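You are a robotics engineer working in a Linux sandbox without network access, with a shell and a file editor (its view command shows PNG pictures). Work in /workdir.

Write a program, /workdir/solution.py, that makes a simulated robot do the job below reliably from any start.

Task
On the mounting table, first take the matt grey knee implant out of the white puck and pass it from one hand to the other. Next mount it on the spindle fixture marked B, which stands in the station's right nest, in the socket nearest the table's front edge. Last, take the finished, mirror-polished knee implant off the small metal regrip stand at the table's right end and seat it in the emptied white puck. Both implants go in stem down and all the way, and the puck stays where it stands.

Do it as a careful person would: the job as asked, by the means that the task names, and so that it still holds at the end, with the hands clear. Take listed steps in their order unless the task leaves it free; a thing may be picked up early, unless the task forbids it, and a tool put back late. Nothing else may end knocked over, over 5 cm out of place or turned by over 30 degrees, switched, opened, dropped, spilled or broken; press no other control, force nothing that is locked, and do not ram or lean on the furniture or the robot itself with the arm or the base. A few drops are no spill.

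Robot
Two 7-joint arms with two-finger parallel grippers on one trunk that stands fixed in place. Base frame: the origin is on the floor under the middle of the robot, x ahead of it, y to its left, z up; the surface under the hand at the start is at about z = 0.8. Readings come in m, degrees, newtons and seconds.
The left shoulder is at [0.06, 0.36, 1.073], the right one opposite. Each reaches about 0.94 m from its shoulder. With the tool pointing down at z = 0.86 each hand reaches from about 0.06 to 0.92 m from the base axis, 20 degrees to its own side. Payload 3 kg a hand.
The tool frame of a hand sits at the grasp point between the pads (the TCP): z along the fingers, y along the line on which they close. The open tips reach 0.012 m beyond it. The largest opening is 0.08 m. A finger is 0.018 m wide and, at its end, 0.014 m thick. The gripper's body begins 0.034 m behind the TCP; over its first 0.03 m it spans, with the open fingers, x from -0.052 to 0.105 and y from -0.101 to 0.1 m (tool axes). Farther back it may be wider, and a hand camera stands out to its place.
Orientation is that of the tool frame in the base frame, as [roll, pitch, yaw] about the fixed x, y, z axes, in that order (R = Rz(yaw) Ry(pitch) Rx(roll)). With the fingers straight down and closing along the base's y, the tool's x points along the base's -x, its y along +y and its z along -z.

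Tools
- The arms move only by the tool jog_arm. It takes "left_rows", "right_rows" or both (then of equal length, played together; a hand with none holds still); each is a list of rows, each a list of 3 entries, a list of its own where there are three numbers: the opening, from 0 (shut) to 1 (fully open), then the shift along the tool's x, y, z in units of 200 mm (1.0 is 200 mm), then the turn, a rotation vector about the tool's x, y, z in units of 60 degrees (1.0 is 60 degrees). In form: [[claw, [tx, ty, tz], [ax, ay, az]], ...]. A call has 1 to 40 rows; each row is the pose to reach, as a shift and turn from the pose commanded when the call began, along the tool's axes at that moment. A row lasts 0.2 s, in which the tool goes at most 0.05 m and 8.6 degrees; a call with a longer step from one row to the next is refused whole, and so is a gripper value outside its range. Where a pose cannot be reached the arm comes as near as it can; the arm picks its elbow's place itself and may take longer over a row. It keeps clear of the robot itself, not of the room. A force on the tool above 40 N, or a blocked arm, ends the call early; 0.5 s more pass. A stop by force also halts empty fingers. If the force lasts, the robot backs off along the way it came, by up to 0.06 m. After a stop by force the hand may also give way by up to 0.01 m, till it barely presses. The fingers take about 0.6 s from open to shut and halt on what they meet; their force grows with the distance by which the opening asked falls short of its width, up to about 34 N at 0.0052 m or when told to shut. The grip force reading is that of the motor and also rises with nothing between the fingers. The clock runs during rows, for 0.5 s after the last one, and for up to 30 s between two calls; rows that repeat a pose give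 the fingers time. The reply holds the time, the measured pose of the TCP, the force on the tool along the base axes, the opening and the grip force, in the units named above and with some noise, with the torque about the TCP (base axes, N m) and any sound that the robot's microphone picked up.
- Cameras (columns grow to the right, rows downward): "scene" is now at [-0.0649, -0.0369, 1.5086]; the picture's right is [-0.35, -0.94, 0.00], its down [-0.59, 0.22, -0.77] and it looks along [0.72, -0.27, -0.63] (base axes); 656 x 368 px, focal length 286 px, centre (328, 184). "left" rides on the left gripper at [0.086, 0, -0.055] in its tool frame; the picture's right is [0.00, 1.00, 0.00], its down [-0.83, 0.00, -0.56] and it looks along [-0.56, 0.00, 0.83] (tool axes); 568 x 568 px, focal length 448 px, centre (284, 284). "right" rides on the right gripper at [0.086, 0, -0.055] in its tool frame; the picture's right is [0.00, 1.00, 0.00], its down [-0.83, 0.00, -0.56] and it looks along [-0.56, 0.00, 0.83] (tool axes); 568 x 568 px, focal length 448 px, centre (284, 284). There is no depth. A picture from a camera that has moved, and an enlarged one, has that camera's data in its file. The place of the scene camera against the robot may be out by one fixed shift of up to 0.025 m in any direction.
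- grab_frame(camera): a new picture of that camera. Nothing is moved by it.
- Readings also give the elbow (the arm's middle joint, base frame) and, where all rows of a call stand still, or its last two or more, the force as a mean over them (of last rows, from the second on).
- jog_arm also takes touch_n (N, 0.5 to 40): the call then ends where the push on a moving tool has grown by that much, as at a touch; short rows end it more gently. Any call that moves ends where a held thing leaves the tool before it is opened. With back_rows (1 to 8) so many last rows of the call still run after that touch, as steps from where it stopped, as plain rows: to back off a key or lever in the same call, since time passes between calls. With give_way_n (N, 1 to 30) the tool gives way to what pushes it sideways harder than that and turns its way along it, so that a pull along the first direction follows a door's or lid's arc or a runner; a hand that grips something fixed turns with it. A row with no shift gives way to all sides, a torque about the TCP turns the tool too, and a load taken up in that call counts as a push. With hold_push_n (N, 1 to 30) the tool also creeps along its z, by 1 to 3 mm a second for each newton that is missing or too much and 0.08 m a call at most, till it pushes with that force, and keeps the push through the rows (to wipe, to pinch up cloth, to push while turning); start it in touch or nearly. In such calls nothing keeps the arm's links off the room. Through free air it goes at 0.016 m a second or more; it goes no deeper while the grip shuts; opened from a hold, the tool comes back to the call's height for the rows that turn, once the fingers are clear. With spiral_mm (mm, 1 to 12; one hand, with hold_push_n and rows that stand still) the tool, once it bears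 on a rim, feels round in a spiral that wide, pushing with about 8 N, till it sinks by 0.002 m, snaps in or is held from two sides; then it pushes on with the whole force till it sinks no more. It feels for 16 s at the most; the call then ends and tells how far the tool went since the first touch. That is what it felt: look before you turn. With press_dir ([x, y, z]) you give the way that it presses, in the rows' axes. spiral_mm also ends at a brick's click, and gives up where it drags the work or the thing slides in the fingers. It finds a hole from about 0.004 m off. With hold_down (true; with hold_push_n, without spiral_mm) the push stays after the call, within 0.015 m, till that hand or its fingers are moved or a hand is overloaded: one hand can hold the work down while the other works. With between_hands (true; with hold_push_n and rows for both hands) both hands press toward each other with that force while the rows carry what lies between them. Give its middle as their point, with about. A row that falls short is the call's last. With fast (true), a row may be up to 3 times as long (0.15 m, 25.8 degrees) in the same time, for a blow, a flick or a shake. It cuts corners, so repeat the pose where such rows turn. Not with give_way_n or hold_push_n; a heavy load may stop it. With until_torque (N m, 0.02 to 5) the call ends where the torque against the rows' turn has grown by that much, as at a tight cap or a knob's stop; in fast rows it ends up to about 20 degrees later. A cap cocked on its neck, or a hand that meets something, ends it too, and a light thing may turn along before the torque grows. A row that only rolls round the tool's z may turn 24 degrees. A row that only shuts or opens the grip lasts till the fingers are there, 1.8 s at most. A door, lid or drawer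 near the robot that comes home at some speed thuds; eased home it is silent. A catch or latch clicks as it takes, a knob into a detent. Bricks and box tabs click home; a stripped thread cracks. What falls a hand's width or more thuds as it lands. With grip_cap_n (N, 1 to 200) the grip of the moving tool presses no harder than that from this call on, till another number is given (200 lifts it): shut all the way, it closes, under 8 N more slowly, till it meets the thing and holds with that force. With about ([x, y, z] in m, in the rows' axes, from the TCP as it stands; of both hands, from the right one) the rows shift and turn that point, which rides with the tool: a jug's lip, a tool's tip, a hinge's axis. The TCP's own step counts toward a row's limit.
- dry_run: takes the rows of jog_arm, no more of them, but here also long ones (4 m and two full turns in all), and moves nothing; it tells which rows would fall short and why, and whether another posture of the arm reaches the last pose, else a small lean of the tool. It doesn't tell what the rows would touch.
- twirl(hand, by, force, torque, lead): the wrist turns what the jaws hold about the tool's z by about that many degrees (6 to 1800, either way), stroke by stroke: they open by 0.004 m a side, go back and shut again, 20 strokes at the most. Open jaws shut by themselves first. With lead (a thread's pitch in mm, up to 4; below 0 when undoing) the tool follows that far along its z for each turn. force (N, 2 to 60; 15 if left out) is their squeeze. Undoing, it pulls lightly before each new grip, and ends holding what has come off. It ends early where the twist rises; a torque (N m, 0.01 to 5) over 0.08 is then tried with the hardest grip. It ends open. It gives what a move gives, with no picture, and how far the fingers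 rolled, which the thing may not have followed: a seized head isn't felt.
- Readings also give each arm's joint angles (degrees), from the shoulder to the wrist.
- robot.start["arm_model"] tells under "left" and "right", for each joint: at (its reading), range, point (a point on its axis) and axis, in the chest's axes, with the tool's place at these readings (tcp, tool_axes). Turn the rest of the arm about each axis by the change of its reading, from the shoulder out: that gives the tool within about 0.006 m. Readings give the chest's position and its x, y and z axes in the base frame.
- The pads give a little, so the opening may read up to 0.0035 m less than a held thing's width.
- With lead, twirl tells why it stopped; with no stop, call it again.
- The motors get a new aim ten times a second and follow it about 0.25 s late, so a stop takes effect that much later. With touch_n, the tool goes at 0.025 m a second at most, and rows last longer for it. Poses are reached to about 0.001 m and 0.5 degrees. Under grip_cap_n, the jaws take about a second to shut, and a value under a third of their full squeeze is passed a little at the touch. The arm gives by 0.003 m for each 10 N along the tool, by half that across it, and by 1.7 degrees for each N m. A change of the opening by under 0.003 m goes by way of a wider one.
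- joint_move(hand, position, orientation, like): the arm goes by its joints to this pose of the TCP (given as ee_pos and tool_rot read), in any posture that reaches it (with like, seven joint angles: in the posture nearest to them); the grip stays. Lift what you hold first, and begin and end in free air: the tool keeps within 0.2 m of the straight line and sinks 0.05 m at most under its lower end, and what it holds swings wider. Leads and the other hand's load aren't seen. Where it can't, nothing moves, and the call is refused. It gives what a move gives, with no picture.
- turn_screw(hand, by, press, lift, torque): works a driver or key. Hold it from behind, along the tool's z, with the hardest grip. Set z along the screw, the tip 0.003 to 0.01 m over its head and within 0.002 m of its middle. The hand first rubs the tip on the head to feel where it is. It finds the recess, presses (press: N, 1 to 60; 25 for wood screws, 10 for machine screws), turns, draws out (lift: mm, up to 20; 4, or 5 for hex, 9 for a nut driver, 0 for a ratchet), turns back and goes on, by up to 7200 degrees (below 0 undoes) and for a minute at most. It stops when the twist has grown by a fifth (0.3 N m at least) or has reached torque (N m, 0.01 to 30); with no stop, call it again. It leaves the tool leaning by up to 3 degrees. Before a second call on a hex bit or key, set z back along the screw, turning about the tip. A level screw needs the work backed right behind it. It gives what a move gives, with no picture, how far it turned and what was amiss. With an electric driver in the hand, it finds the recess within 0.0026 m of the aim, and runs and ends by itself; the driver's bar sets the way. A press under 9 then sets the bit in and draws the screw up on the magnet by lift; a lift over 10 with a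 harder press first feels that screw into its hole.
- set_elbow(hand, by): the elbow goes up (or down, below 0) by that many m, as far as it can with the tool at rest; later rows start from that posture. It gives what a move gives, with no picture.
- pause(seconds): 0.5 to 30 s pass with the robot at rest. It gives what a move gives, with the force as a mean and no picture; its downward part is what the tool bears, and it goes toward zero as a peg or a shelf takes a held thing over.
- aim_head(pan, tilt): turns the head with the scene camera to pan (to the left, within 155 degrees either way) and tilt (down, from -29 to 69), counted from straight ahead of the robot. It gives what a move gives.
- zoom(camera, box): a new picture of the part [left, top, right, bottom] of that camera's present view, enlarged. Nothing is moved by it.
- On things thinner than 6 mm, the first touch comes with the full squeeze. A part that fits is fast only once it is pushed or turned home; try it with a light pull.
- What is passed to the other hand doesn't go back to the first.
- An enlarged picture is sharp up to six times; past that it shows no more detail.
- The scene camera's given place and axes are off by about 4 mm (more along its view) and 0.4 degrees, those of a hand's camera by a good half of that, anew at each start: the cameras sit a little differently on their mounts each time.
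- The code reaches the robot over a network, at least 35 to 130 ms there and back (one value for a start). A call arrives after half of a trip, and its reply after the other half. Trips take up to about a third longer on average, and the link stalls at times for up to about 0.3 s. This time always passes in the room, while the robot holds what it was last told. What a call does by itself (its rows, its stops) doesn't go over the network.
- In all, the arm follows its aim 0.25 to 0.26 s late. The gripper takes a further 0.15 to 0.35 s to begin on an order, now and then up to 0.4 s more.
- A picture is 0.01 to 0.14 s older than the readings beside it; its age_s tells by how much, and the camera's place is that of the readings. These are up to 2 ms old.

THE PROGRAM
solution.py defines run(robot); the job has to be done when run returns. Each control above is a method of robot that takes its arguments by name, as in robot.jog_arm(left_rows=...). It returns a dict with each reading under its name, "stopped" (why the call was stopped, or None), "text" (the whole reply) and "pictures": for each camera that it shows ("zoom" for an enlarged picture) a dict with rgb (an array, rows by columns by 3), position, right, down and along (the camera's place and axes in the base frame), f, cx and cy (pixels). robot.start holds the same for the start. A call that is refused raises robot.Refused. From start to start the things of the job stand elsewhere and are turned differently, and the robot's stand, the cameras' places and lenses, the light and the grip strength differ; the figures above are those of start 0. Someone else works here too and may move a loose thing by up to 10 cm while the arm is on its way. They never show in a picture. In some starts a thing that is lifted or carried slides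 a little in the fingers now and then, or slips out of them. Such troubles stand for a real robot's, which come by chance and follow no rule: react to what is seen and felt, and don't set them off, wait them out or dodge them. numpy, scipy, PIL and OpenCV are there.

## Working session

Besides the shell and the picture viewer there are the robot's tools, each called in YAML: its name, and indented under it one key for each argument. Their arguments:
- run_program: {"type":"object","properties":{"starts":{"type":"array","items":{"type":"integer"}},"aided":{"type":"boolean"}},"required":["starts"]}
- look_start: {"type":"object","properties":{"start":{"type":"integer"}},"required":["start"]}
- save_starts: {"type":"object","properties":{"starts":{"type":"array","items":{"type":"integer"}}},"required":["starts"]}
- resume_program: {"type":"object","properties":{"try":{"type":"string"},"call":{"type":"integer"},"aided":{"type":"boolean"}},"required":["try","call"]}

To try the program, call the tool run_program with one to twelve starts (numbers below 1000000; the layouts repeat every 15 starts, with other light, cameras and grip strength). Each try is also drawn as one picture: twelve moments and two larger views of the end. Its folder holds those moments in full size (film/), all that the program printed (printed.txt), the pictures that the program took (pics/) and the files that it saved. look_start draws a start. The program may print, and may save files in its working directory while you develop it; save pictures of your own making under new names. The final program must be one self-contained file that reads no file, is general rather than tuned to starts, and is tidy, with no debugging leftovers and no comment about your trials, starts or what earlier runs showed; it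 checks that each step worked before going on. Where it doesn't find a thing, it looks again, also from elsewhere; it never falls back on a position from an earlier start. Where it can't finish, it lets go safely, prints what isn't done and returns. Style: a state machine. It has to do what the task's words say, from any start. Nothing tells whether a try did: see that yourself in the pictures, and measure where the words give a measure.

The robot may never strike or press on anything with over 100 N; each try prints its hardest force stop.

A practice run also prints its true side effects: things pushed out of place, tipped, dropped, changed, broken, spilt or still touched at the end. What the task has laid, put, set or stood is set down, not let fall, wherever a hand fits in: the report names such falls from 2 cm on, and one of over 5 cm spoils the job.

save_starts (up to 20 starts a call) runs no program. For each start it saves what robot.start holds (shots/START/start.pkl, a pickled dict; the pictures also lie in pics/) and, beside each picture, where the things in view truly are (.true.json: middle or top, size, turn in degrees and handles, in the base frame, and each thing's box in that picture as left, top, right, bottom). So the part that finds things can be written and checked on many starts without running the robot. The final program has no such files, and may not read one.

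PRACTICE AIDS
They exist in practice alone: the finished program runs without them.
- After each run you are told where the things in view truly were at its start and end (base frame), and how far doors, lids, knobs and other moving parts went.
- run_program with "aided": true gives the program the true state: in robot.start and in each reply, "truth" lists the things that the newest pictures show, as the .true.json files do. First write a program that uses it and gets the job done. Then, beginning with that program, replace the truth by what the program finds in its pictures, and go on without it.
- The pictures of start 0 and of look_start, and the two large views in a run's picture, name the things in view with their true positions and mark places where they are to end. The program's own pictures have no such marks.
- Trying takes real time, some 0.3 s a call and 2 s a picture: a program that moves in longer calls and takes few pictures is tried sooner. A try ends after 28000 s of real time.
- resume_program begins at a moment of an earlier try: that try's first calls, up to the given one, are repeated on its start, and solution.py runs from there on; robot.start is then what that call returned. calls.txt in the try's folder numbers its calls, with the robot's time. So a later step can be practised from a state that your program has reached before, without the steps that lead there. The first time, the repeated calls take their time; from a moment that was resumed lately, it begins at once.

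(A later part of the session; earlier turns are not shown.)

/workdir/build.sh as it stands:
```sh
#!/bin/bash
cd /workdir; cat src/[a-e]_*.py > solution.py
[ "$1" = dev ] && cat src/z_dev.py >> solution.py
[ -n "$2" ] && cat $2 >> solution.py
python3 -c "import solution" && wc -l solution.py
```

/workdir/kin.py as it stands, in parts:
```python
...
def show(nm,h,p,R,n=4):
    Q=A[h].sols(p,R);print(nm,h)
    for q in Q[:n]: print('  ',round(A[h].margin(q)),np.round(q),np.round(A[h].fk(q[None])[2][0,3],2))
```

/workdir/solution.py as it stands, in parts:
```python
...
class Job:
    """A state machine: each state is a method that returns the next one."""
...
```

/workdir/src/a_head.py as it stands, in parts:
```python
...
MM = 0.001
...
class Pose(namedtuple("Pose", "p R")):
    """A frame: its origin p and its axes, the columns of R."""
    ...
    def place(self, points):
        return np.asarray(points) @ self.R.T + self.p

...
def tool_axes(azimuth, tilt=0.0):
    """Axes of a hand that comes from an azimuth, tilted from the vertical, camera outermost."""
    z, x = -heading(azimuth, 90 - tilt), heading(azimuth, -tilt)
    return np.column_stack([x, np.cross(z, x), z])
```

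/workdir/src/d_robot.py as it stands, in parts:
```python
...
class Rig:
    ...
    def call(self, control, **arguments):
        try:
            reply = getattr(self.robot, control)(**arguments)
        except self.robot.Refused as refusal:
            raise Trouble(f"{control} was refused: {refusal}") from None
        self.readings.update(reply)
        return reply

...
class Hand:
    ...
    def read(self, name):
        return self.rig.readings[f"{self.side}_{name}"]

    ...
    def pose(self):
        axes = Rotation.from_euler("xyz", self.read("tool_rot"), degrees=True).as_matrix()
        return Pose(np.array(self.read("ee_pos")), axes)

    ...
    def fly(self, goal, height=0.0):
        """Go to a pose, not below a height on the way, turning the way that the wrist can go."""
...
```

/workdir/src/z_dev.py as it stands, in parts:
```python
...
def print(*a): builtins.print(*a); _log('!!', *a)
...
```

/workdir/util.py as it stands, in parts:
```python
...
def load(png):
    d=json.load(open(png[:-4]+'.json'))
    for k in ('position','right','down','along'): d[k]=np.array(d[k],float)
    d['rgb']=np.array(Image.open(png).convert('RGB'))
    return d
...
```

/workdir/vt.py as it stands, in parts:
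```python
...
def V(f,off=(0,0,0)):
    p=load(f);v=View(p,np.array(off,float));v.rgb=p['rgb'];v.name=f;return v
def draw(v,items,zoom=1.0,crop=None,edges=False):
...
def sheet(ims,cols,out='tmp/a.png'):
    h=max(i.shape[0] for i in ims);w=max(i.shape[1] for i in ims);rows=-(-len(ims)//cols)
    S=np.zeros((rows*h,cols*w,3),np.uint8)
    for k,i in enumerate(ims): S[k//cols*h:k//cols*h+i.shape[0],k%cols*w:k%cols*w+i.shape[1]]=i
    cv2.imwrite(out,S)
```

```bash
cd /workdir && cut -c1-200 runs/020_start0/log.txt | sed 's/  */ /g' | head -220
```

```text
== prepare
 1 t4 jog left 16 [0.348, 0.423, 1.249] g80.0 F [1.0, -0.3, -0.1] q [23, -51, -20, 132, -16, 97, 8] 
fit pads ['002_left'] score 0.73 p [ 348.3 423.2 1246.2] yaw 180.0 lean 180.0 moved [-0.3 0.2 2.8]
 3 t6 jog right 6 [0.4198, -0.4506, 1.2998] g79.9 F [0.3, 0.5, 0.3] q [-6, -31, -5, 115, -3, 96, -11] 
fit pads ['004_right'] score 0.71 p [ 420.3 -450.5 1296.3] yaw 180.0 lean 180.0 moved [-0.5 0.1 3.5]
== find_fixture
 5 t8 jog right 5 [0.4197, -0.4496, 1.3008] g79.9 F [0.7, -0.2, 0.4] q [-6, -31, -5, 115, -3, 96, -11] 
search STATION ['007_scene'] score 0.45 p [ 897. -17.1 1035.2] yaw 1.1 lean 0.0 rival 0.41 0.7s
 8 t14 jog right 16 [0.6734, -0.0968, 1.1693] g79.9 F [0.1, -0.1, 0.1] q [9, 4, 14, 110, 0, 36, -2] 
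 10 t18 jog right 12 [0.7928, -0.2005, 1.1707] g79.9 F [0.3, 0.3, 0.4] q [-6, 31, 17, 68, 19, 71, -71] 
search FIXTURE ['009_zoom', '011_zoom'] score 0.42 p [ 899.7 -9.2 1029.4] yaw 0.2 lean 0.0 ERR [-0.3 0.8 -0.6] yaw 0.2 tilt 0.0/0 rival 0.29 2.1s
fit FIXTURE ['009_zoom', '011_zoom'] score 0.42 p [ 899.7 -9.2 1029.4] yaw 0.2 lean 0.0 ERR [-0.3 0.8 -0.6] yaw 0.2 tilt 0.0/0 moved [ 0. -0. -0.]
== find_matt
 12 t24 jog right 16 [0.4175, -0.4492, 1.2978] g79.9 F [0.3, -0.6, -1.1] q [-23, -32, 6, 116, 3, 96, -18] 
search FULL_PUCK ['014_scene'] score 0.53 p [ 524. -312.3 820.9] yaw -90.2 lean 0.0 ERR [ -6. -12.3 0.9] yaw -0.2 tilt 0.0/0 rival 0.39 2.6s
 15 t32 jog right 15 [0.443, -0.3943, 1.0053] g79.9 F [0.0, 0.1, 0.2] q [-6, -28, -3, 160, 17, 41, -65] 
 17 t35 jog right 14 [0.4163, -0.2725, 1.0039] g79.9 F [-0.3, -1.0, -0.4] q [-16, -40, 38, 164, 23, 38, 20] 
search FULL_PUCK ['016_right', '018_right'] score 0.65 p [ 529.7 -299.4 819.6] yaw -89.7 lean 0.0 ERR [-0.3 0.6 -0.4] yaw 0.3 tilt 0.0/0 rival 0.49 9.8s
fit PUCK ['016_right', '018_right'] score 0.65 p [ 529.8 -299.3 819.4] yaw -89.7 lean 0.0 ERR [-0.2 0.7 -0.6] yaw -89.7 tilt 0.0/0 moved [-0.1 0.1 -0.2]
== ready_left
 19 t48 jog right 8 [0.4169, -0.3891, 1.1809] g79.9 F [-0.1, -0.1, -0.9] q [-24, -49, 16, 147, 11, 65, 5] 
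 20 t53 joi left 0 [0.5956, 0.0914, 1.0564] g80.0 F [0.6, -0.2, 0.7] q [118, 36, -89, 133, -154, 31, -164] 
 21 t54 jog left 3 [0.5954, 0.0906, 1.0564] g80.0 F [0.1, -0.4, -0.4] q [118, 36, -89, 133, -153, 31, -164] 
== hook_matt
 22 t62 jog right 35 [0.531, -0.3024, 0.9347] g74.0 F [0.3, 0.3, 0.6] q [17, 0, -10, 141, 0, 39, -173] 
fit IMPLANT ['023_right'] score 0.65 p [ 530.8 -300.4 820.1] yaw -90.1 lean 0.9 ERR [ 0.2 -0.2 0. ] yaw -0.1 tilt 0.9/0 moved [1. 1.1 0.4]
 24 t64 jog right 3 [0.5285, -0.2997, 0.9194] g74.0 F [0.0, -0.2, -0.3] q [17, 2, -10, 142, 0, 37, -172] 
 25 t66 jog right 11 [0.5298, -0.2993, 0.8777] g74.0 F [-0.6, 0.4, -0.1] q [17, 8, -9, 142, 2, 30, -174] 
fit IMPLANT ['026_right'] score 0.63 p [ 530.3 -299.9 819.6] yaw -89.9 lean 0.1 ERR [ 0.2 0.1 -0.4] yaw 0.1 tilt 0.1/0 moved [-0.4 -0.5 -0.4]
 27 t68 jog right 3 [0.5304, -0.3005, 0.8772] g74.0 F [-0.1, 0.2, -0.4] q [16, 8, -9, 143, 3, 29, -175] 
 28 t69 jog right 3 [0.5298, -0.3004, 0.8782] g74.0 F [0.4, 0.5, -0.3] q [16, 7, -9, 143, 3, 30, -175] 
 29 t71 jog right 3 [0.5299, -0.2993, 0.8772] g74.0 F [-1.3, 0.2, -0.1] q [17, 8, -9, 142, 2, 30, -174] 
 30 t72 jog right 1 [0.5306, -0.2991, 0.8772] g47.9 F [-0.5, -0.9, -0.3] q [16, 8, -9, 142, 2, 30, -174] 
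 31 t74 jog right 6 [0.5298, -0.2992, 0.8868] g47.9 F [-0.2, 0.4, -2.9] q [16, 6, -9, 142, 2, 32, -174] 
 32 t76 jog right 1 [0.5298, -0.2993, 0.888] g46.2 F [0.2, -0.1, -0.2] q [16, 6, -9, 142, 2, 32, -174] 
 33 t78 jog right 8 [0.5316, -0.2988, 0.9374] g46.2 F [-0.1, -0.9, -2.6] q [16, 0, -9, 141, 0, 40, -172] 
== hand_over
 34 t82 jog right 12 [0.6754, -0.1596, 1.0916] g46.2 F [0.0, 0.5, -3.7] q [21, 17, -3, 93, 1, 70, -154] 
 35 t84 jog right 7 [0.6797, 0.015, 1.0932] g46.2 F [0.4, 0.4, -4.1] q [29, 34, 3, 66, -1, 80, -139] 
fit IMPLANT ['036_right'] score 0.65 p [ 679.7 15. 1030.5] yaw -99.1 lean 0.5 ERR [-0. 0.2 0.5] yaw -0.1 tilt 0.5/0 moved [0.3 0.4 0.3]
 37 t86 jog left 6 [0.6335, 0.0228, 1.058] g40.1 F [1.4, -0.1, -0.4] q [106, 42, -78, 118, -145, 24, -169] 
 38 t89 jog left 12 [0.6778, 0.0156, 1.0575] g40.1 F [0.0, -1.0, 1.2] q [96, 44, -72, 110, -146, 22, -168] 
 39 t90 jog left 3 [0.6778, 0.0157, 1.0575] g40.1 F [-1.0, 0.3, -0.3] q [96, 44, -72, 110, -146, 22, -168] 
 40 t92 jog left 1 [0.6777, 0.0157, 1.0573] g11.4 F [0.2, 0.5, -0.3] q [96, 44, -72, 110, -146, 22, -167] 
 41 t94 jog right 1 [0.6801, 0.0152, 1.0925] g80.1 F [0.0, 0.3, 1.0] q [29, 34, 3, 66, -1, 80, -139] 
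== clear_right
 42 t96 jog right 6 [0.6784, 0.0141, 1.1537] g80.1 F [0.5, -0.4, 0.6] q [29, 36, 3, 55, -2, 90, -139] 
 43 t98 jog right 7 [0.678, -0.1822, 1.1858] g80.1 F [-0.2, -0.1, 0.7] q [16, 16, 0, 81, 0, 84, -154] 
 44 t102 jog right 18 [0.8108, -0.1753, 1.1889] g80.1 F [0.0, 0.3, 0.3] q [9, 39, -4, 50, 33, 82, -75] 
== aim_matt
 45 t104 jog left 6 [0.6785, 0.0162, 1.0922] g11.3 F [0.1, -0.4, -3.1] q [97, 42, -75, 108, -147, 19, -169] 
 46 t106 jog left 7 [0.8216, -0.0042, 1.0984] g11.3 F [0.0, -1.0, -2.4] q [65, 57, -62, 68, -141, 5, -170] 
fit IMPLANT ['047_left', '048_zoom'] score 0.36 p [ 822.5 -4.4 1072.2] yaw -100.0 lean 1.1 ERR [ 0.3 0.6 -0.8] yaw 0.0 tilt 1.1/1 moved [-0.3 -1.3 0.6]
 49 t108 jog left 4 [0.8434, -0.011, 1.0903] g11.3 F [-0.5, 0.1, -3.2] q [61, 64, -65, 60, -132, 3, -174] 
 50 t110 jog left 3 [0.8436, -0.0102, 1.092] g11.3 F [0.0, 0.0, -3.1] q [61, 63, -65, 60, -132, 3, -174] 
 51 t111 jog left 3 [0.8432, -0.0078, 1.0914] g11.3 F [0.3, -0.1, -3.4] q [60, 62, -63, 61, -136, 4, -172] 
fit IMPLANT ['052_left', '053_zoom'] score 0.36 p [ 844.8 -8.4 1065.1] yaw -100.2 lean 0.6 ERR [-0.1 -0. 0.1] yaw -0.2 tilt 0.6/0 moved [ 0.2 0.3 -0.1]
 54 t113 jog left 3 [0.8435, -0.0098, 1.0913] g11.3 F [-0.5, -0.4, -2.9] q [60, 63, -64, 60, -134, 3, -173] 
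 55 t115 jog left 3 [0.843, -0.0085, 1.0916] g11.3 F [0.4, 0.5, -2.2] q [61, 63, -65, 61, -133, 3, -173] 
fit IMPLANT ['056_left', '057_zoom'] score 0.34 p [ 844.4 -9. 1065.4] yaw -99.9 lean 0.2 ERR [-0.6 0.1 -0.6] yaw 0.1 tilt 0.2/0 moved [ 0.2 -0.2 0.1]
== insert_matt
 58 t118 jog left 11 [0.8435, -0.0084, 1.0821] g11.3 F [0.1, 0.9, -0.6] q [61, 63, -64, 62, -134, 4, -172] stopped in row 7 (left hand): the force on the tool changed by as much as was asked; the c 
fit IMPLANT ['059_left', '060_zoom'] score 0.35 p [ 844.8 -8.6 1055.7] yaw -99.5 lean 0.3 ERR [-0.2 -0.4 -0.3] yaw 0.5 tilt 0.3/1 moved [-0.5 -0.3 -0.1]
!! insert_matt: the stem did not enter the socket
== aim_matt
 61 t120 jog left 3 [0.8434, -0.0089, 1.0905] g11.3 F [-0.1, -0.2, -4.1] q [61, 63, -65, 61, -133, 3, -173] 
 62 t121 jog left 3 [0.8236, -0.0054, 1.0971] g11.3 F [-0.4, -0.2, -4.1] q [66, 58, -63, 68, -140, 6, -169] 
fit IMPLANT ['063_left', '064_zoom'] score 0.37 p [ 825.1 -5.5 1070.9] yaw -99.7 lean 0.2 ERR [-0. 0.5 -0.1] yaw 0.3 tilt 0.2/0 moved [0.1 0.3 0.2]
 65 t124 jog left 4 [0.8436, -0.0086, 1.0929] g11.3 F [0.8, 0.1, -2.7] q [61, 63, -64, 60, -134, 3, -172] 
 66 t125 jog left 3 [0.8434, -0.0088, 1.0913] g11.3 F [-0.1, -0.4, -3.2] q [61, 63, -64, 60, -134, 3, -172] 
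fit IMPLANT ['067_left', '068_zoom'] score 0.34 p [ 845. -9. 1065.1] yaw -100.1 lean 0.1 ERR [0.1 0.1 0.1] yaw -0.1 tilt 0.1/0 moved [-0. 0.2 0. ]
== insert_matt
 69 t129 jog left 10 [0.8434, -0.0101, 1.0674] g11.3 F [-0.6, 0.7, -4.2] q [61, 64, -64, 62, -134, 5, -171] 
fit IMPLANT ['070_left', '071_zoom'] score 0.34 p [ 845.2 -10.3 1041.6] yaw -100.1 lean 0.6 ERR [-0.2 -0.2 -0.4] yaw -0.1 tilt 0.6/0 moved [-0. 0.1 0.3]
 72 t131 jog left 1 [0.8434, -0.0103, 1.0676] g80.3 F [0.2, 0.0, -0.5] q [61, 64, -64, 62, -134, 5, -171] 
== check_matt
 73 t133 jog left 7 [0.7718, 0.0043, 1.0668] g80.3 F [1.0, -0.6, 0.1] q [76, 53, -65, 86, -147, 13, -164] 
fit IMPLANT ['074_left', '075_zoom'] score 0.46 p [ 845.5 -9.8 1030.1] yaw -98.4 lean 4.6 ERR [-0.5 -0.3 -0.1] yaw 0.6 tilt 4.6/4 moved [0.3 0.9 0.7]
== clear_left
 76 t136 jog left 8 [0.5958, 0.09, 1.0547] g80.3 F [-0.6, 0.3, 0.5] q [118, 39, -88, 133, -154, 29, -161] 
== find_polished
 77 t141 jog right 17 [0.4213, -0.4485, 1.3005] g80.1 F [-0.4, -1.0, 0.0] q [0, -31, -9, 115, -5, 96, -9] 
search STAND ['079_scene'] score 0.52 p [ 678.4 -656.8 999.1] yaw -0.2 lean 0.0 rival 0.18 0.8s
 80 t146 jog right 13 [0.5932, -0.7166, 1.1606] g80.1 F [-0.8, 0.7, -0.3] q [-6, 14, -36, 92, 23, 74, -82] 
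 82 t149 jog right 12 [0.5853, -0.6223, 1.1575] g80.1 F [0.2, -0.3, 0.3] q [5, -4, -31, 115, -1, 55, -6] 
 84 t153 jog right 12 [0.654, -0.5598, 1.159] g80.1 F [-0.3, -0.7, -0.7] q [8, 8, -25, 99, -11, 66, 63] 
search STAND ['081_right', '083_right', '085_right'] score 0.37 p [ 694.5 -651.8 989.7] yaw 0.8 lean 0.0 rival 0.19 2.0s
search IMPLANT ['081_right', '083_right', '085_right'] score 0.50 p [ 695.2 -649.6 989.7] yaw -30.1 lean 0.0 ERR [ 0.2 0.4 -0.3] yaw -0.1 tilt 0.0/0 rival 0.33 7.4s
== hook_polished
 86 t166 jog right 12 [0.6923, -0.6492, 1.1081] g76.8 F [-0.3, -0.6, 0.8] q [-1, 30, -32, 76, 16, 79, 87] 
fit IMPLANT ['087_right'] score 0.62 p [ 695.8 -649.2 989.9] yaw -30.0 lean 1.1 ERR [ 0.3 0.2 -0.1] yaw -0.0 tilt 1.1/0 moved [0.3 0.7 0.2]
 88 t168 jog right 3 [0.6963, -0.6512, 1.0878] g75.0 F [0.7, 0.3, -0.4] q [-1, 31, -32, 77, 16, 76, 87] 
 89 t170 jog right 10 [0.697, -0.6503, 1.047] g75.0 F [-0.5, 0.3, -0.5] q [-1, 32, -31, 82, 17, 71, 86] 
fit IMPLANT ['090_right'] score 0.55 p [ 695. -649.9 990.2] yaw -30.0 lean 0.2 ERR [-0. 0.2 0.2] yaw 0.0 tilt 0.2/0 moved [-0.4 -1. 0.3]
 91 t172 jog right 3 [0.6944, -0.6497, 1.0479] g75.0 F [-0.6, 0.3, -0.5] q [-1, 31, -31, 82, 17, 71, 86] 
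 92 t173 jog right 3 [0.6955, -0.65, 1.0484] g75.0 F [0.3, 0.6, -0.5] q [-1, 32, -31, 82, 16, 71, 86] 
 93 t174 jog right 3 [0.6948, -0.65, 1.0483] g75.0 F [0.7, 0.9, -0.1] q [-1, 31, -31, 82, 16, 71, 86] 
 94 t177 jog right 1 [0.6948, -0.6504, 1.0483] g48.4 F [0.5, -0.9, 0.5] q [-1, 32, -31, 82, 17, 71, 86] 
 95 t179 jog right 6 [0.6942, -0.6495, 1.057] g48.0 F [-0.3, 0.1, -2.5] q [-1, 31, -31, 82, 17, 72, 87] 
 96 t182 jog right 1 [0.6942, -0.6495, 1.0578] g45.8 F [0.1, 0.2, -0.5] q [-1, 31, -31, 82, 17, 72, 87] 
 97 t185 jog right 8 [0.6942, -0.6494, 1.1076] g45.8 F [-0.6, 0.9, -3.3] q [-2, 30, -32, 75, 16, 79, 87] 
== aim_polished
 98 t190 jog right 24 [0.5276, -0.3015, 1.0533] g45.8 F [0.4, 0.5, -2.9] q [23, -12, -15, 134, -4, 58, 20] 
fit IMPLANT ['099_right'] score 0.55 p [ 527. -301.2 990.2] yaw 80.2 lean 0.3 ERR [-0.8 -0.3 0.2] yaw 0.2 tilt 0.3/0 moved [ 0.6 0.7 -0.1]
search PUCK ['099_right'] score 0.63 p [ 529.5 -299.3 819.4] yaw 0.0 lean 0.0 ERR [-0.5 0.7 -0.6] yaw 0.0 tilt 0.0/0 rival 0.12 1.0s
 100 t193 jog right 4 [0.5293, -0.2985, 0.9836] g45.8 F [0.1, 0.4, -3.2] q [23, -6, -16, 139, -2, 46, 19] 
 101 t195 jog right 6 [0.529, -0.2991, 0.9204] g45.8 F [0.2, -0.7, -2.4] q [23, 1, -15, 142, 1, 36, 17] 
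 102 t196 jog right 3 [0.5309, -0.2997, 0.9193] g45.8 F [-1.3, 0.7, -3.0] q [23, 2, -15, 142, 1, 36, 16] 
 103 t198 jog right 3 [0.5311, -0.2998, 0.9204] g45.8 F [0.0, 0.2, -2.8] q [23, 2, -15, 142, 0, 37, 18] 
fit IMPLANT ['104_right'] score 0.59 p [ 530.5 -299.5 857.4] yaw 79.9 lean 0.2 ERR [-0.3 0.5 0.4] yaw -0.1 tilt 0.2/0 moved [0. 0.3 0.1]
fit PUCK ['104_right'] score 0.67 p [ 530.4 -299.7 819.3] yaw 0.0 lean 0.0 ERR [ 0.4 0.3 -0.7] yaw 0.0 tilt 0.0/0 moved [ 0.9 -0.4 -0.2]
== insert_polished
 105 t200 jog right 16 [0.5321, -0.3007, 0.9041] g43.0 F [-0.4, -0.5, -3.2] q [22, 4, -15, 142, 2, 35, 16] stopped in row 8 (right hand): the held thing left the tool; the commanded pose is now the 
 106 t202 jog right 6 [0.5314, -0.301, 0.9249] g42.8 F [1.0, 0.1, -3.0] q [22, 1, -15, 141, 0, 38, 17] 
!! insert_polished: the stem did not enter the puck
== aim_polished
 107 t204 jog right 8 [0.5317, -0.3004, 1.0512] g42.5 F [-0.1, 0.7, -2.9] q [22, -11, -14, 134, -3, 57, 20] 
fit IMPLANT ['108_right'] score 0.37 p [ 532.8 -299.1 989. ] yaw 79.1 lean 3.5 ERR [-1.6 1. -4.1] yaw 1.1 tilt 3.5/14 moved [ 1.1 -1.6 0.8]
search PUCK ['108_right'] score 0.61 p [ 529.8 -299.2 819.3] yaw 0.0 lean 0.0 ERR [-0.2 0.8 -0.7] yaw 0.0 tilt 0.0/0 rival 0.11 0.9s
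 109 t207 jog right 4 [0.5295, -0.3004, 0.9811] g42.4 F [0.4, -0.1, -2.6] q [21, -6, -14, 140, -2, 46, 19] 
 110 t209 jog right 6 [0.5275, -0.3012, 0.92] g42.4 F [-0.5, -0.1, -3.8] q [21, 1, -14, 142, 0, 36, 17] 
 111 t210 jog right 3 [0.5286, -0.3007, 0.9197] g42.4 F [0.2, 0.4, -3.1] q [21, 1, -14, 142, 0, 36, 17] 
fit IMPLANT ['112_right'] score 0.52 p [ 540. -302.2 862.5] yaw 78.7 lean 14.4 ERR [ 1.5 -0.4 -0.7] yaw -0.3 tilt 14.4/14 moved [ -0.9 -10.9 4.5]
fit PUCK ['112_right'] score 0.63 p [ 530.5 -299.6 819.4] yaw 0.0 lean 0.0 ERR [ 0.5 0.4 -0.6] yaw 0.0 tilt 0.0/0 moved [ 0.7 -0.4 0.2]
 113 t212 jog right 3 [0.5196, -0.2982, 0.9148] g42.4 F [-0.3, -0.1, -2.7] q [21, 1, -14, 144, 0, 35, 18] 
fit IMPLANT ['114_right'] score 0.55 p [ 532. -300.4 858.2] yaw 78.8 lean 17.2 ERR [ 0.7 0.1 -0.6] yaw -0.2 tilt 17.2/14 moved [-0.4 -1.2 0.2]
fit PUCK ['114_right'] score 0.62 p [ 530.2 -299.7 819.4] yaw 0.0 lean 0.0 ERR [ 0.2 0.3 -0.6] yaw 0.0 tilt 0.0/0 moved [-0.3 -0.2 -0.1]
 115 t214 jog right 3 [0.5179, -0.2968, 0.9138] g42.4 F [-0.2, 0.3, -1.9] q [21, 1, -14, 144, 0, 35, 18] 
 116 t215 jog right 3 [0.5177, -0.2984, 0.9149] g42.4 F [0.4, 0.6, -2.8] q [21, 0, -14, 144, 0, 35, 18] 
 117 t216 jog right 3 [0.5166, -0.2978, 0.9129] g42.4 F [0.6, 0.1, -3.0] q [21, 1, -14, 145, 0, 35, 18] 
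fit IMPLANT ['118_right'] score 0.53 p [ 528.1 -299.5 856. ] yaw 78.4 lean 16.1 ERR [ 0.5 0.7 -0.5] yaw 0.4 tilt 16.1/14 moved [0. 1. 0.]
fit PUCK ['118_right'] score 0.64 p [ 530.3 -299.6 819.4] yaw 0.0 lean 0.0 ERR [ 0.3 0.4 -0.6] yaw 0.0 tilt 0.0/0 moved [0.1 0.2 0. ]
 119 t218 jog right 3 [0.5198, -0.2968, 0.9149] g42.4 F [-1.0, 0.0, -2.9] q [21, 1, -14, 144, 0, 35, 18] 
 120 t220 jog right 3 [0.5198, -0.298, 0.9151] g42.4 F [0.3, 0.1, -2.4] q [21, 1, -14, 144, 0, 35, 18] 
 121 t221 jog right 3 [0.5183, -0.2979, 0.9136] g42.4 F [-1.0, 0.6, -2.8] q [21, 1, -14, 144, 1, 35, 17] 
fit IMPLANT ['122_right'] score 0.56 p [ 530.1 -299.3 856.7] yaw 78.8 lean 16.4 ERR [ 0.3 -0.3 0.1] yaw -0.2 tilt 16.4/14 moved [ 0.2 -0.3 -0.1]
fit PUCK ['122_right'] score 0.63 p [ 530.4 -299.8 819.3] yaw 0.0 lean 0.0 ERR [ 0.4 0.2 -0.7] yaw 0.0 tilt 0.0/0 moved [ 0. -0.2 -0.1]
== insert_polished
 123 t223 jog right 15 [0.5172, -0.2972, 0.8991] g39.6 F [-0.5, 0.6, -3.0] q [21, 3, -13, 145, 2, 33, 16] stopped in row 7 (right hand): the held thing left the tool; the commanded pose is now the 
 124 t225 jog right 6 [0.517, -0.2973, 0.9185] g39.6 F [0.1, 1.3, -3.2] q [21, 0, -13, 144, 0, 36, 17] 
!! insert_polished: the stem did not enter the puck
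== aim_polished
 125 t227 jog right 8 [0.518, -0.2986, 1.0474] g39.6 F [-1.1, 0.9, -3.6] q [20, -13, -12, 137, -3, 56, 20] 
fit IMPLANT ['126_right'] score 0.26 p [ 536.3 -302.4 993.1] yaw 80.6 lean 23.2 ERR [-3.7 -0.2 -2. ] yaw -0.4 tilt 23.2/48 moved [-1.1 -7.3 0.6]
!! aim_polished: the polished implant is not seen where it was expected
== aim_polished
 127 t230 jog right 7 [0.5974, -0.2976, 1.0433] g39.6 F [-0.3, 0.0, -3.4] q [19, 1, -13, 122, 0, 58, 16] 
fit IMPLANT ['128_right'] score 0.27 p [ 615.6 -299. 989. ] yaw 80.6 lean 23.0 ERR [-3.5 0.7 -2.1] yaw -0.4 tilt 23.0/48 moved [ 1.7 -6.9 0.7]
!! aim_polished: the polished implant is not seen where it was expected
== aim_polished
 129 t233 jog right 8 [0.4787, -0.348, 1.0449] g39.6 F [0.2, 0.3, -2.8] q [16, -21, -14, 144, -6, 56, 17] 
fit IMPLANT ['130_right'] score 0.28 p [ 493.1 -350.1 987.8] yaw 79.6 lean 16.6 ERR [-3.9 0.5 -3.8] yaw -0.4 tilt 16.6/48 moved [ 0.5 -2.5 -1. ]
!! aim_polished: the polished implant is not seen where it was expected
== aim_polished
 131 t235 jog right 7 [0.4811, -0.2482, 1.0465] g39.6 F [0.1, -0.5, -3.4] q [21, -18, -6, 142, -2, 56, 26] 
fit IMPLANT ['132_right'] score 0.30 p [ 495.4 -250.4 989.7] yaw 79.9 lean 16.4 ERR [-3.6 -0.1 -3.8] yaw -0.1 tilt 16.4/48 moved [ 0.1 -2.5 -0.6]
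!! aim_polished: the polished implant is not seen where it was expected
== give_up
!! Not done: seating the polished implant in the puck
```

```bash
cd /workdir && cat > x6.py <<'EOF'
def run(robot):
    job=Job(robot);h=job.right
    h.fly(Pose(np.array([0.53,-0.3,1.0]),tool_axes(170)));R=h.pose.R;p0=h.pose.p.copy();cmd=np.zeros(3);out=[]
    def rec(tag): out.append('%s %s'%(tag,np.round((h.pose.p-p0-cmd)*1000,1).tolist()))
    def jog(d,n=1,hold=0,**k):
        nonlocal cmd
        d=np.array(d)*MM;rows=[[1,(R.T@d*min(1,(i+1)/n)/0.2).tolist(),[0,0,0]] for i in range(n+hold)]
        job.rig.call('jog_arm',right_rows=rows,**k);cmd=cmd+d
    def flush(t): builtins.print(t,' '.join(out));out.clear()
    for i in range(8): job.rig.call('pause',seconds=0.5);rec('')
    flush('pause .5')
    for i in range(6): job.rig.call('pause',seconds=3);rec('')
    flush('pause 3')
    for i in range(8): jog([0,0,0]);rec('')
    flush('still')
    for i in range(8): jog([0,0.5,0]);rec('')
    flush('y+.5')
    for i in range(8): jog([0,-0.5,0]);rec('')
    flush('y-.5')
    for i in range(8): jog([0.5,0,0]);rec('')
    flush('x+.5')
    for i in range(10): jog([0,0,-2]);rec('')
    flush('z-2')
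    for i in range(10): jog([0,0,4 if i%2==0 else -4],2);rec('')
    flush('z+-4')
    for i in range(10): jog([0,0,4 if i%2==0 else -4],2,4);rec('')
    flush('z+-4 hold')
EOF
./build.sh dev x6.py
```

```text
1003 solution.py
```

run_program:
  starts: [0]
  aided: true

```text
start 0: the program ran to its end; ended at 99 s after 77 calls; force stops 0; side effects: none; picture: runs/021_start0/film.png
truly, at the start (base frame, m): matt knee implant middle [0.53, -0.3, 0.859], turned -90.0 degrees; fixture B socket 1 top [0.845, -0.01, 1.03], turned -110.0 degrees; polished knee implant middle [0.695, -0.65, 1.029], turned -30.0 degrees; white puck socket top [0.53, -0.3, 0.82], turned -90.0 degrees; spindle fixture middle [0.9, -0.01, 1.19], turned -90.0 degrees
truly, at the end (base frame, m): matt knee implant middle [0.53, -0.3, 0.859], turned -90.0 degrees; fixture B socket 1 top [0.845, -0.01, 1.03], turned -110.0 degrees; white puck socket top [0.53, -0.3, 0.82], turned -90.0 degrees; carrier puck middle [0.53, -0.3, 0.823], turned -90.0 degrees; catch tray middle [0.695, -0.02, 0.807], turned -90.0 degrees; spindle fixture middle [0.9, -0.01, 1.19], turned -90.0 degrees; right table drawer middle [0.621, -0.568, 0.665], slid to 0.0 (shut 0.0, open 0.38)
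truly, parts that move: right table drawer slides from 0 (shut) to 380 (open) mm: 0 at the start, 0 to 0 on the way, 0 at the end
pause .5  [0.0, -0.1, 0.0]  [0.0, -0.1, 0.0]  [0.0, -0.1, 0.0]  [0.0, 0.0, 0.0]  [0.0, 0.0, 0.0]  [0.0, -0.1, 0.0]  [0.0, -0.1, 0.0]  [0.0, -0.1, 0.0]
pause 3  [0.0, -0.1, 0.0]  [0.0, 0.0, 0.0]  [0.0, 0.0, 0.0]  [0.0, 0.0, 0.0]  [0.0, -0.1, 0.0]  [0.0, -0.1, 0.0]
still  [0.0, 0.0, 0.0]  [0.0, -0.1, 0.0]  [0.0, 0.0, 0.0]  [0.0, -0.1, 0.0]  [0.0, -0.1, 0.0]  [0.0, 0.0, 0.0]  [0.0, -0.1, 0.0]  [0.0, 0.0, 0.0]
y+.5  [0.0, -0.6, 0.0]  [0.2, -0.2, -0.2]  [0.2, -0.7, -0.2]  [0.9, 0.1, 1.0]  [1.0, -0.5, 1.0]  [1.0, -1.0, 1.0]  [1.1, -0.5, 0.1]  [1.6, 0.1, 1.0]
y-.5  [1.6, 0.6, 0.9]  [1.2, 0.0, 1.0]  [0.8, -0.4, 2.0]  [0.8, 0.1, 1.9]  [0.5, -0.5, 1.9]  [1.1, -1.2, 0.7]  [1.0, -0.7, 0.8]  [0.8, -1.0, 0.8]
x+.5  [1.5, -0.6, 0.7]  [1.0, -0.6, 0.8]  [0.9, 0.5, 0.8]  [1.3, 0.3, 0.7]  [1.8, -0.2, 0.6]  [1.3, -0.2, 0.5]  [0.8, -0.2, 0.5]  [1.1, -0.5, 0.7]
z-2  [1.4, -0.6, 1.3]  [1.3, -0.5, 0.9]  [2.4, -1.1, 0.8]  [1.6, -2.0, 0.9]  [2.1, -0.9, 0.5]  [2.0, -0.6, 0.0]  [2.1, -0.7, 0.0]  [2.3, -0.8, 1.1]  [2.3, 0.1, 0.1]  [1.3, 0.2, 0.2]
z+-4  [1.5, 0.0, 0.0]  [1.5, 0.0, 1.5]  [1.5, -0.1, 0.6]  [1.1, -0.9, 0.0]  [1.2, -0.2, 0.8]  [0.7, 0.1, 1.3]  [1.9, -0.2, 0.7]  [0.3, 0.1, 0.3]  [1.1, -0.2, 1.1]  [1.5, 1.1, 1.3]
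z+-4 hold  [1.3, 1.0, 1.0]  [1.5, -0.6, 0.8]  [1.2, -0.7, 0.7]  [1.5, -0.3, 0.8]  [1.5, -0.6, 0.8]  [2.7, -0.9, 0.7]  [1.8, -0.6, 0.5]  [1.2, -0.1, 0.6]  [0.8, -0.1, 0.3]  [1.1, -0.2, 1.2]
```

```bash
cd /workdir && cat > show.py <<'EOF'
# show.py run cols size id[:span]...   overlays of the recorded fits that used these pictures
exec(open('fitlib.py').read())
run=glob.glob('runs/%s'%sys.argv[1])[0];cols=int(sys.argv[2]);size=int(sys.argv[3]);R=pickle.load(open(run+'/fits.pkl','rb'));ims=[]
for a in sys.argv[4:]:
    n,*span=a.split(':');f=glob.glob(run+'/pics/%03d_*.png'%int(n))[0];id_=f.split('/')[-1][:-4];items=[];off=(0,0,0);c=None
    for r in R:
        for i,o in r['views']:
            if i==id_ and r['pose'] and r['model']!='pads':
                off=o;items.append((globals()[r['model']],Pose(*r['pose']),[(globals()[m],Pose(*p)) for m,p in r['screens']]));c=Pose(*r['pose']).place(items[-1][0].middle) if c is None else c
    v=V(f,off);ims.append(draw(v,items,size,(c,float(span[0]))) if span else draw(v,items,size/v.size.max()))
sheet(ims,cols)
EOF
python3 show.py 020_start0 4 480 9 11 56 57 70 71 74 75
```

```text
Traceback (most recent call last):
  File "/workdir/show.py", line 5, in <module>
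    n,*span=a.split(':');f=glob.glob(run+'/pics/%03d_*.png'%int(n))[0];id_=f.split('/')[-1][:-4];items=[];off=(0,0,0);c=None
                           ~~~~~~~~~~~~~~~~~~~~~~~~~~~~~~~~~~~~~~~~^^^
IndexError: list index out of range
```

View /workdir/tmp/a.png

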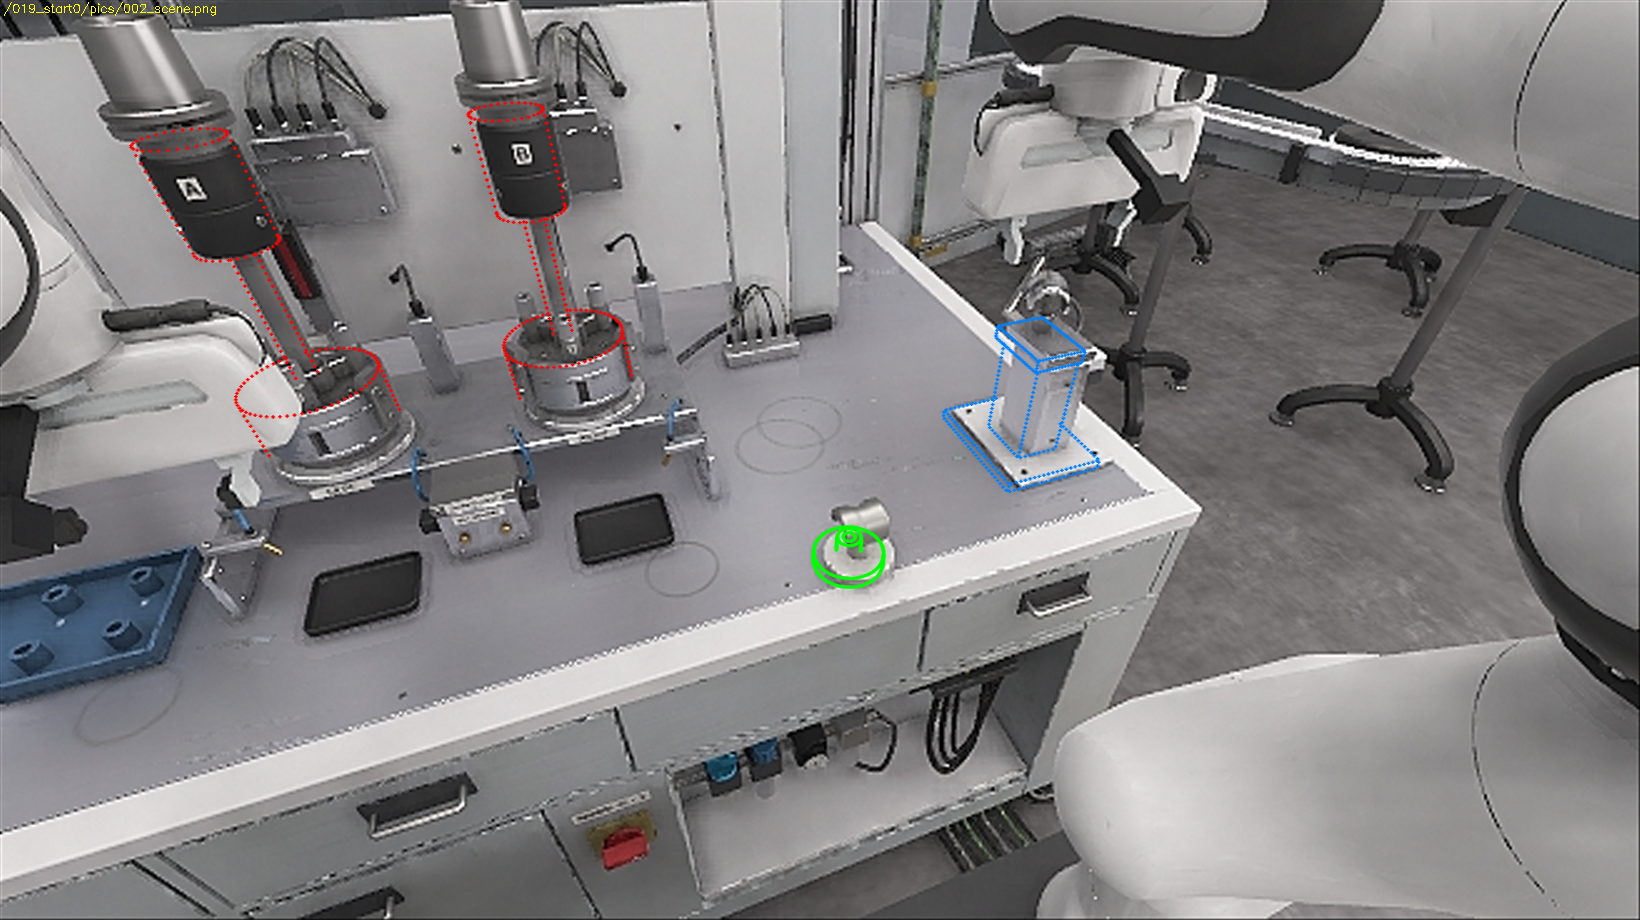

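```bash
cd /workdir && ls runs/020_start0/pics | grep png | tr '\n' ' '; sed -n 1,12p runs/020_start0/calls.txt
```

```text
000_left.png 000_right.png 000_scene.png 002_left.png 005_right.png 008_scene.png 010_zoom.png 013_zoom.png 017_scene.png 020_right.png 022_right.png 030_right.png 033_right.png 046_right.png 060_left.png 061_zoom.png 066_left.png 067_zoom.png 071_left.png 072_zoom.png 074_left.png 075_zoom.png 079_left.png 080_zoom.png 083_left.png 084_zoom.png 087_left.png 088_zoom.png 091_left.png 092_zoom.png 097_scene.png 099_right.png 101_right.png 104_right.png 107_right.png 110_right.png 121_right.png 126_right.png 131_right.png 135_right.png 137_right.png 142_right.png 146_right.png 151_right.png 153_right.png 155_right.png 157_right.png 1 4.0 s jog_arm
2 4.1 s grab_frame
3 6.2 s jog_arm
4 6.5 s grab_frame
5 8.5 s jog_arm
6 9.7 s aim_head
7 9.8 s grab_frame
8 14.4 s jog_arm
9 14.5 s zoom
10 17.6 s jog_arm
11 17.7 s zoom
12 24.1 s jog_arm
```

```bash
cd /workdir && python3 - <<'EOF'
s=open('show.py').read()
s=s.replace("ims=[]\n","ims=[]\nfiles=sorted(glob.glob(run+'/pics/*.png'))[3:];calls=[int(l.split()[0]) for l in open(run+'/calls.txt') if l.split()[-1] in('grab_frame','zoom')];FILE=dict(zip(calls,files))\n",1)
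s=s.replace("f=glob.glob(run+'/pics/%03d_*.png'%int(n))[0];id_=f.split('/')[-1][:-4]","f=FILE[int(n)];id_='%03d_'%int(n)+f.split('_')[-1][:-4]")
open('show.py','w').write(s)
EOF
rm tmp/a.png; python3 show.py 020_start0 4 480 9 11 56 57 70 71 74 75
```

```text
(no output)
```

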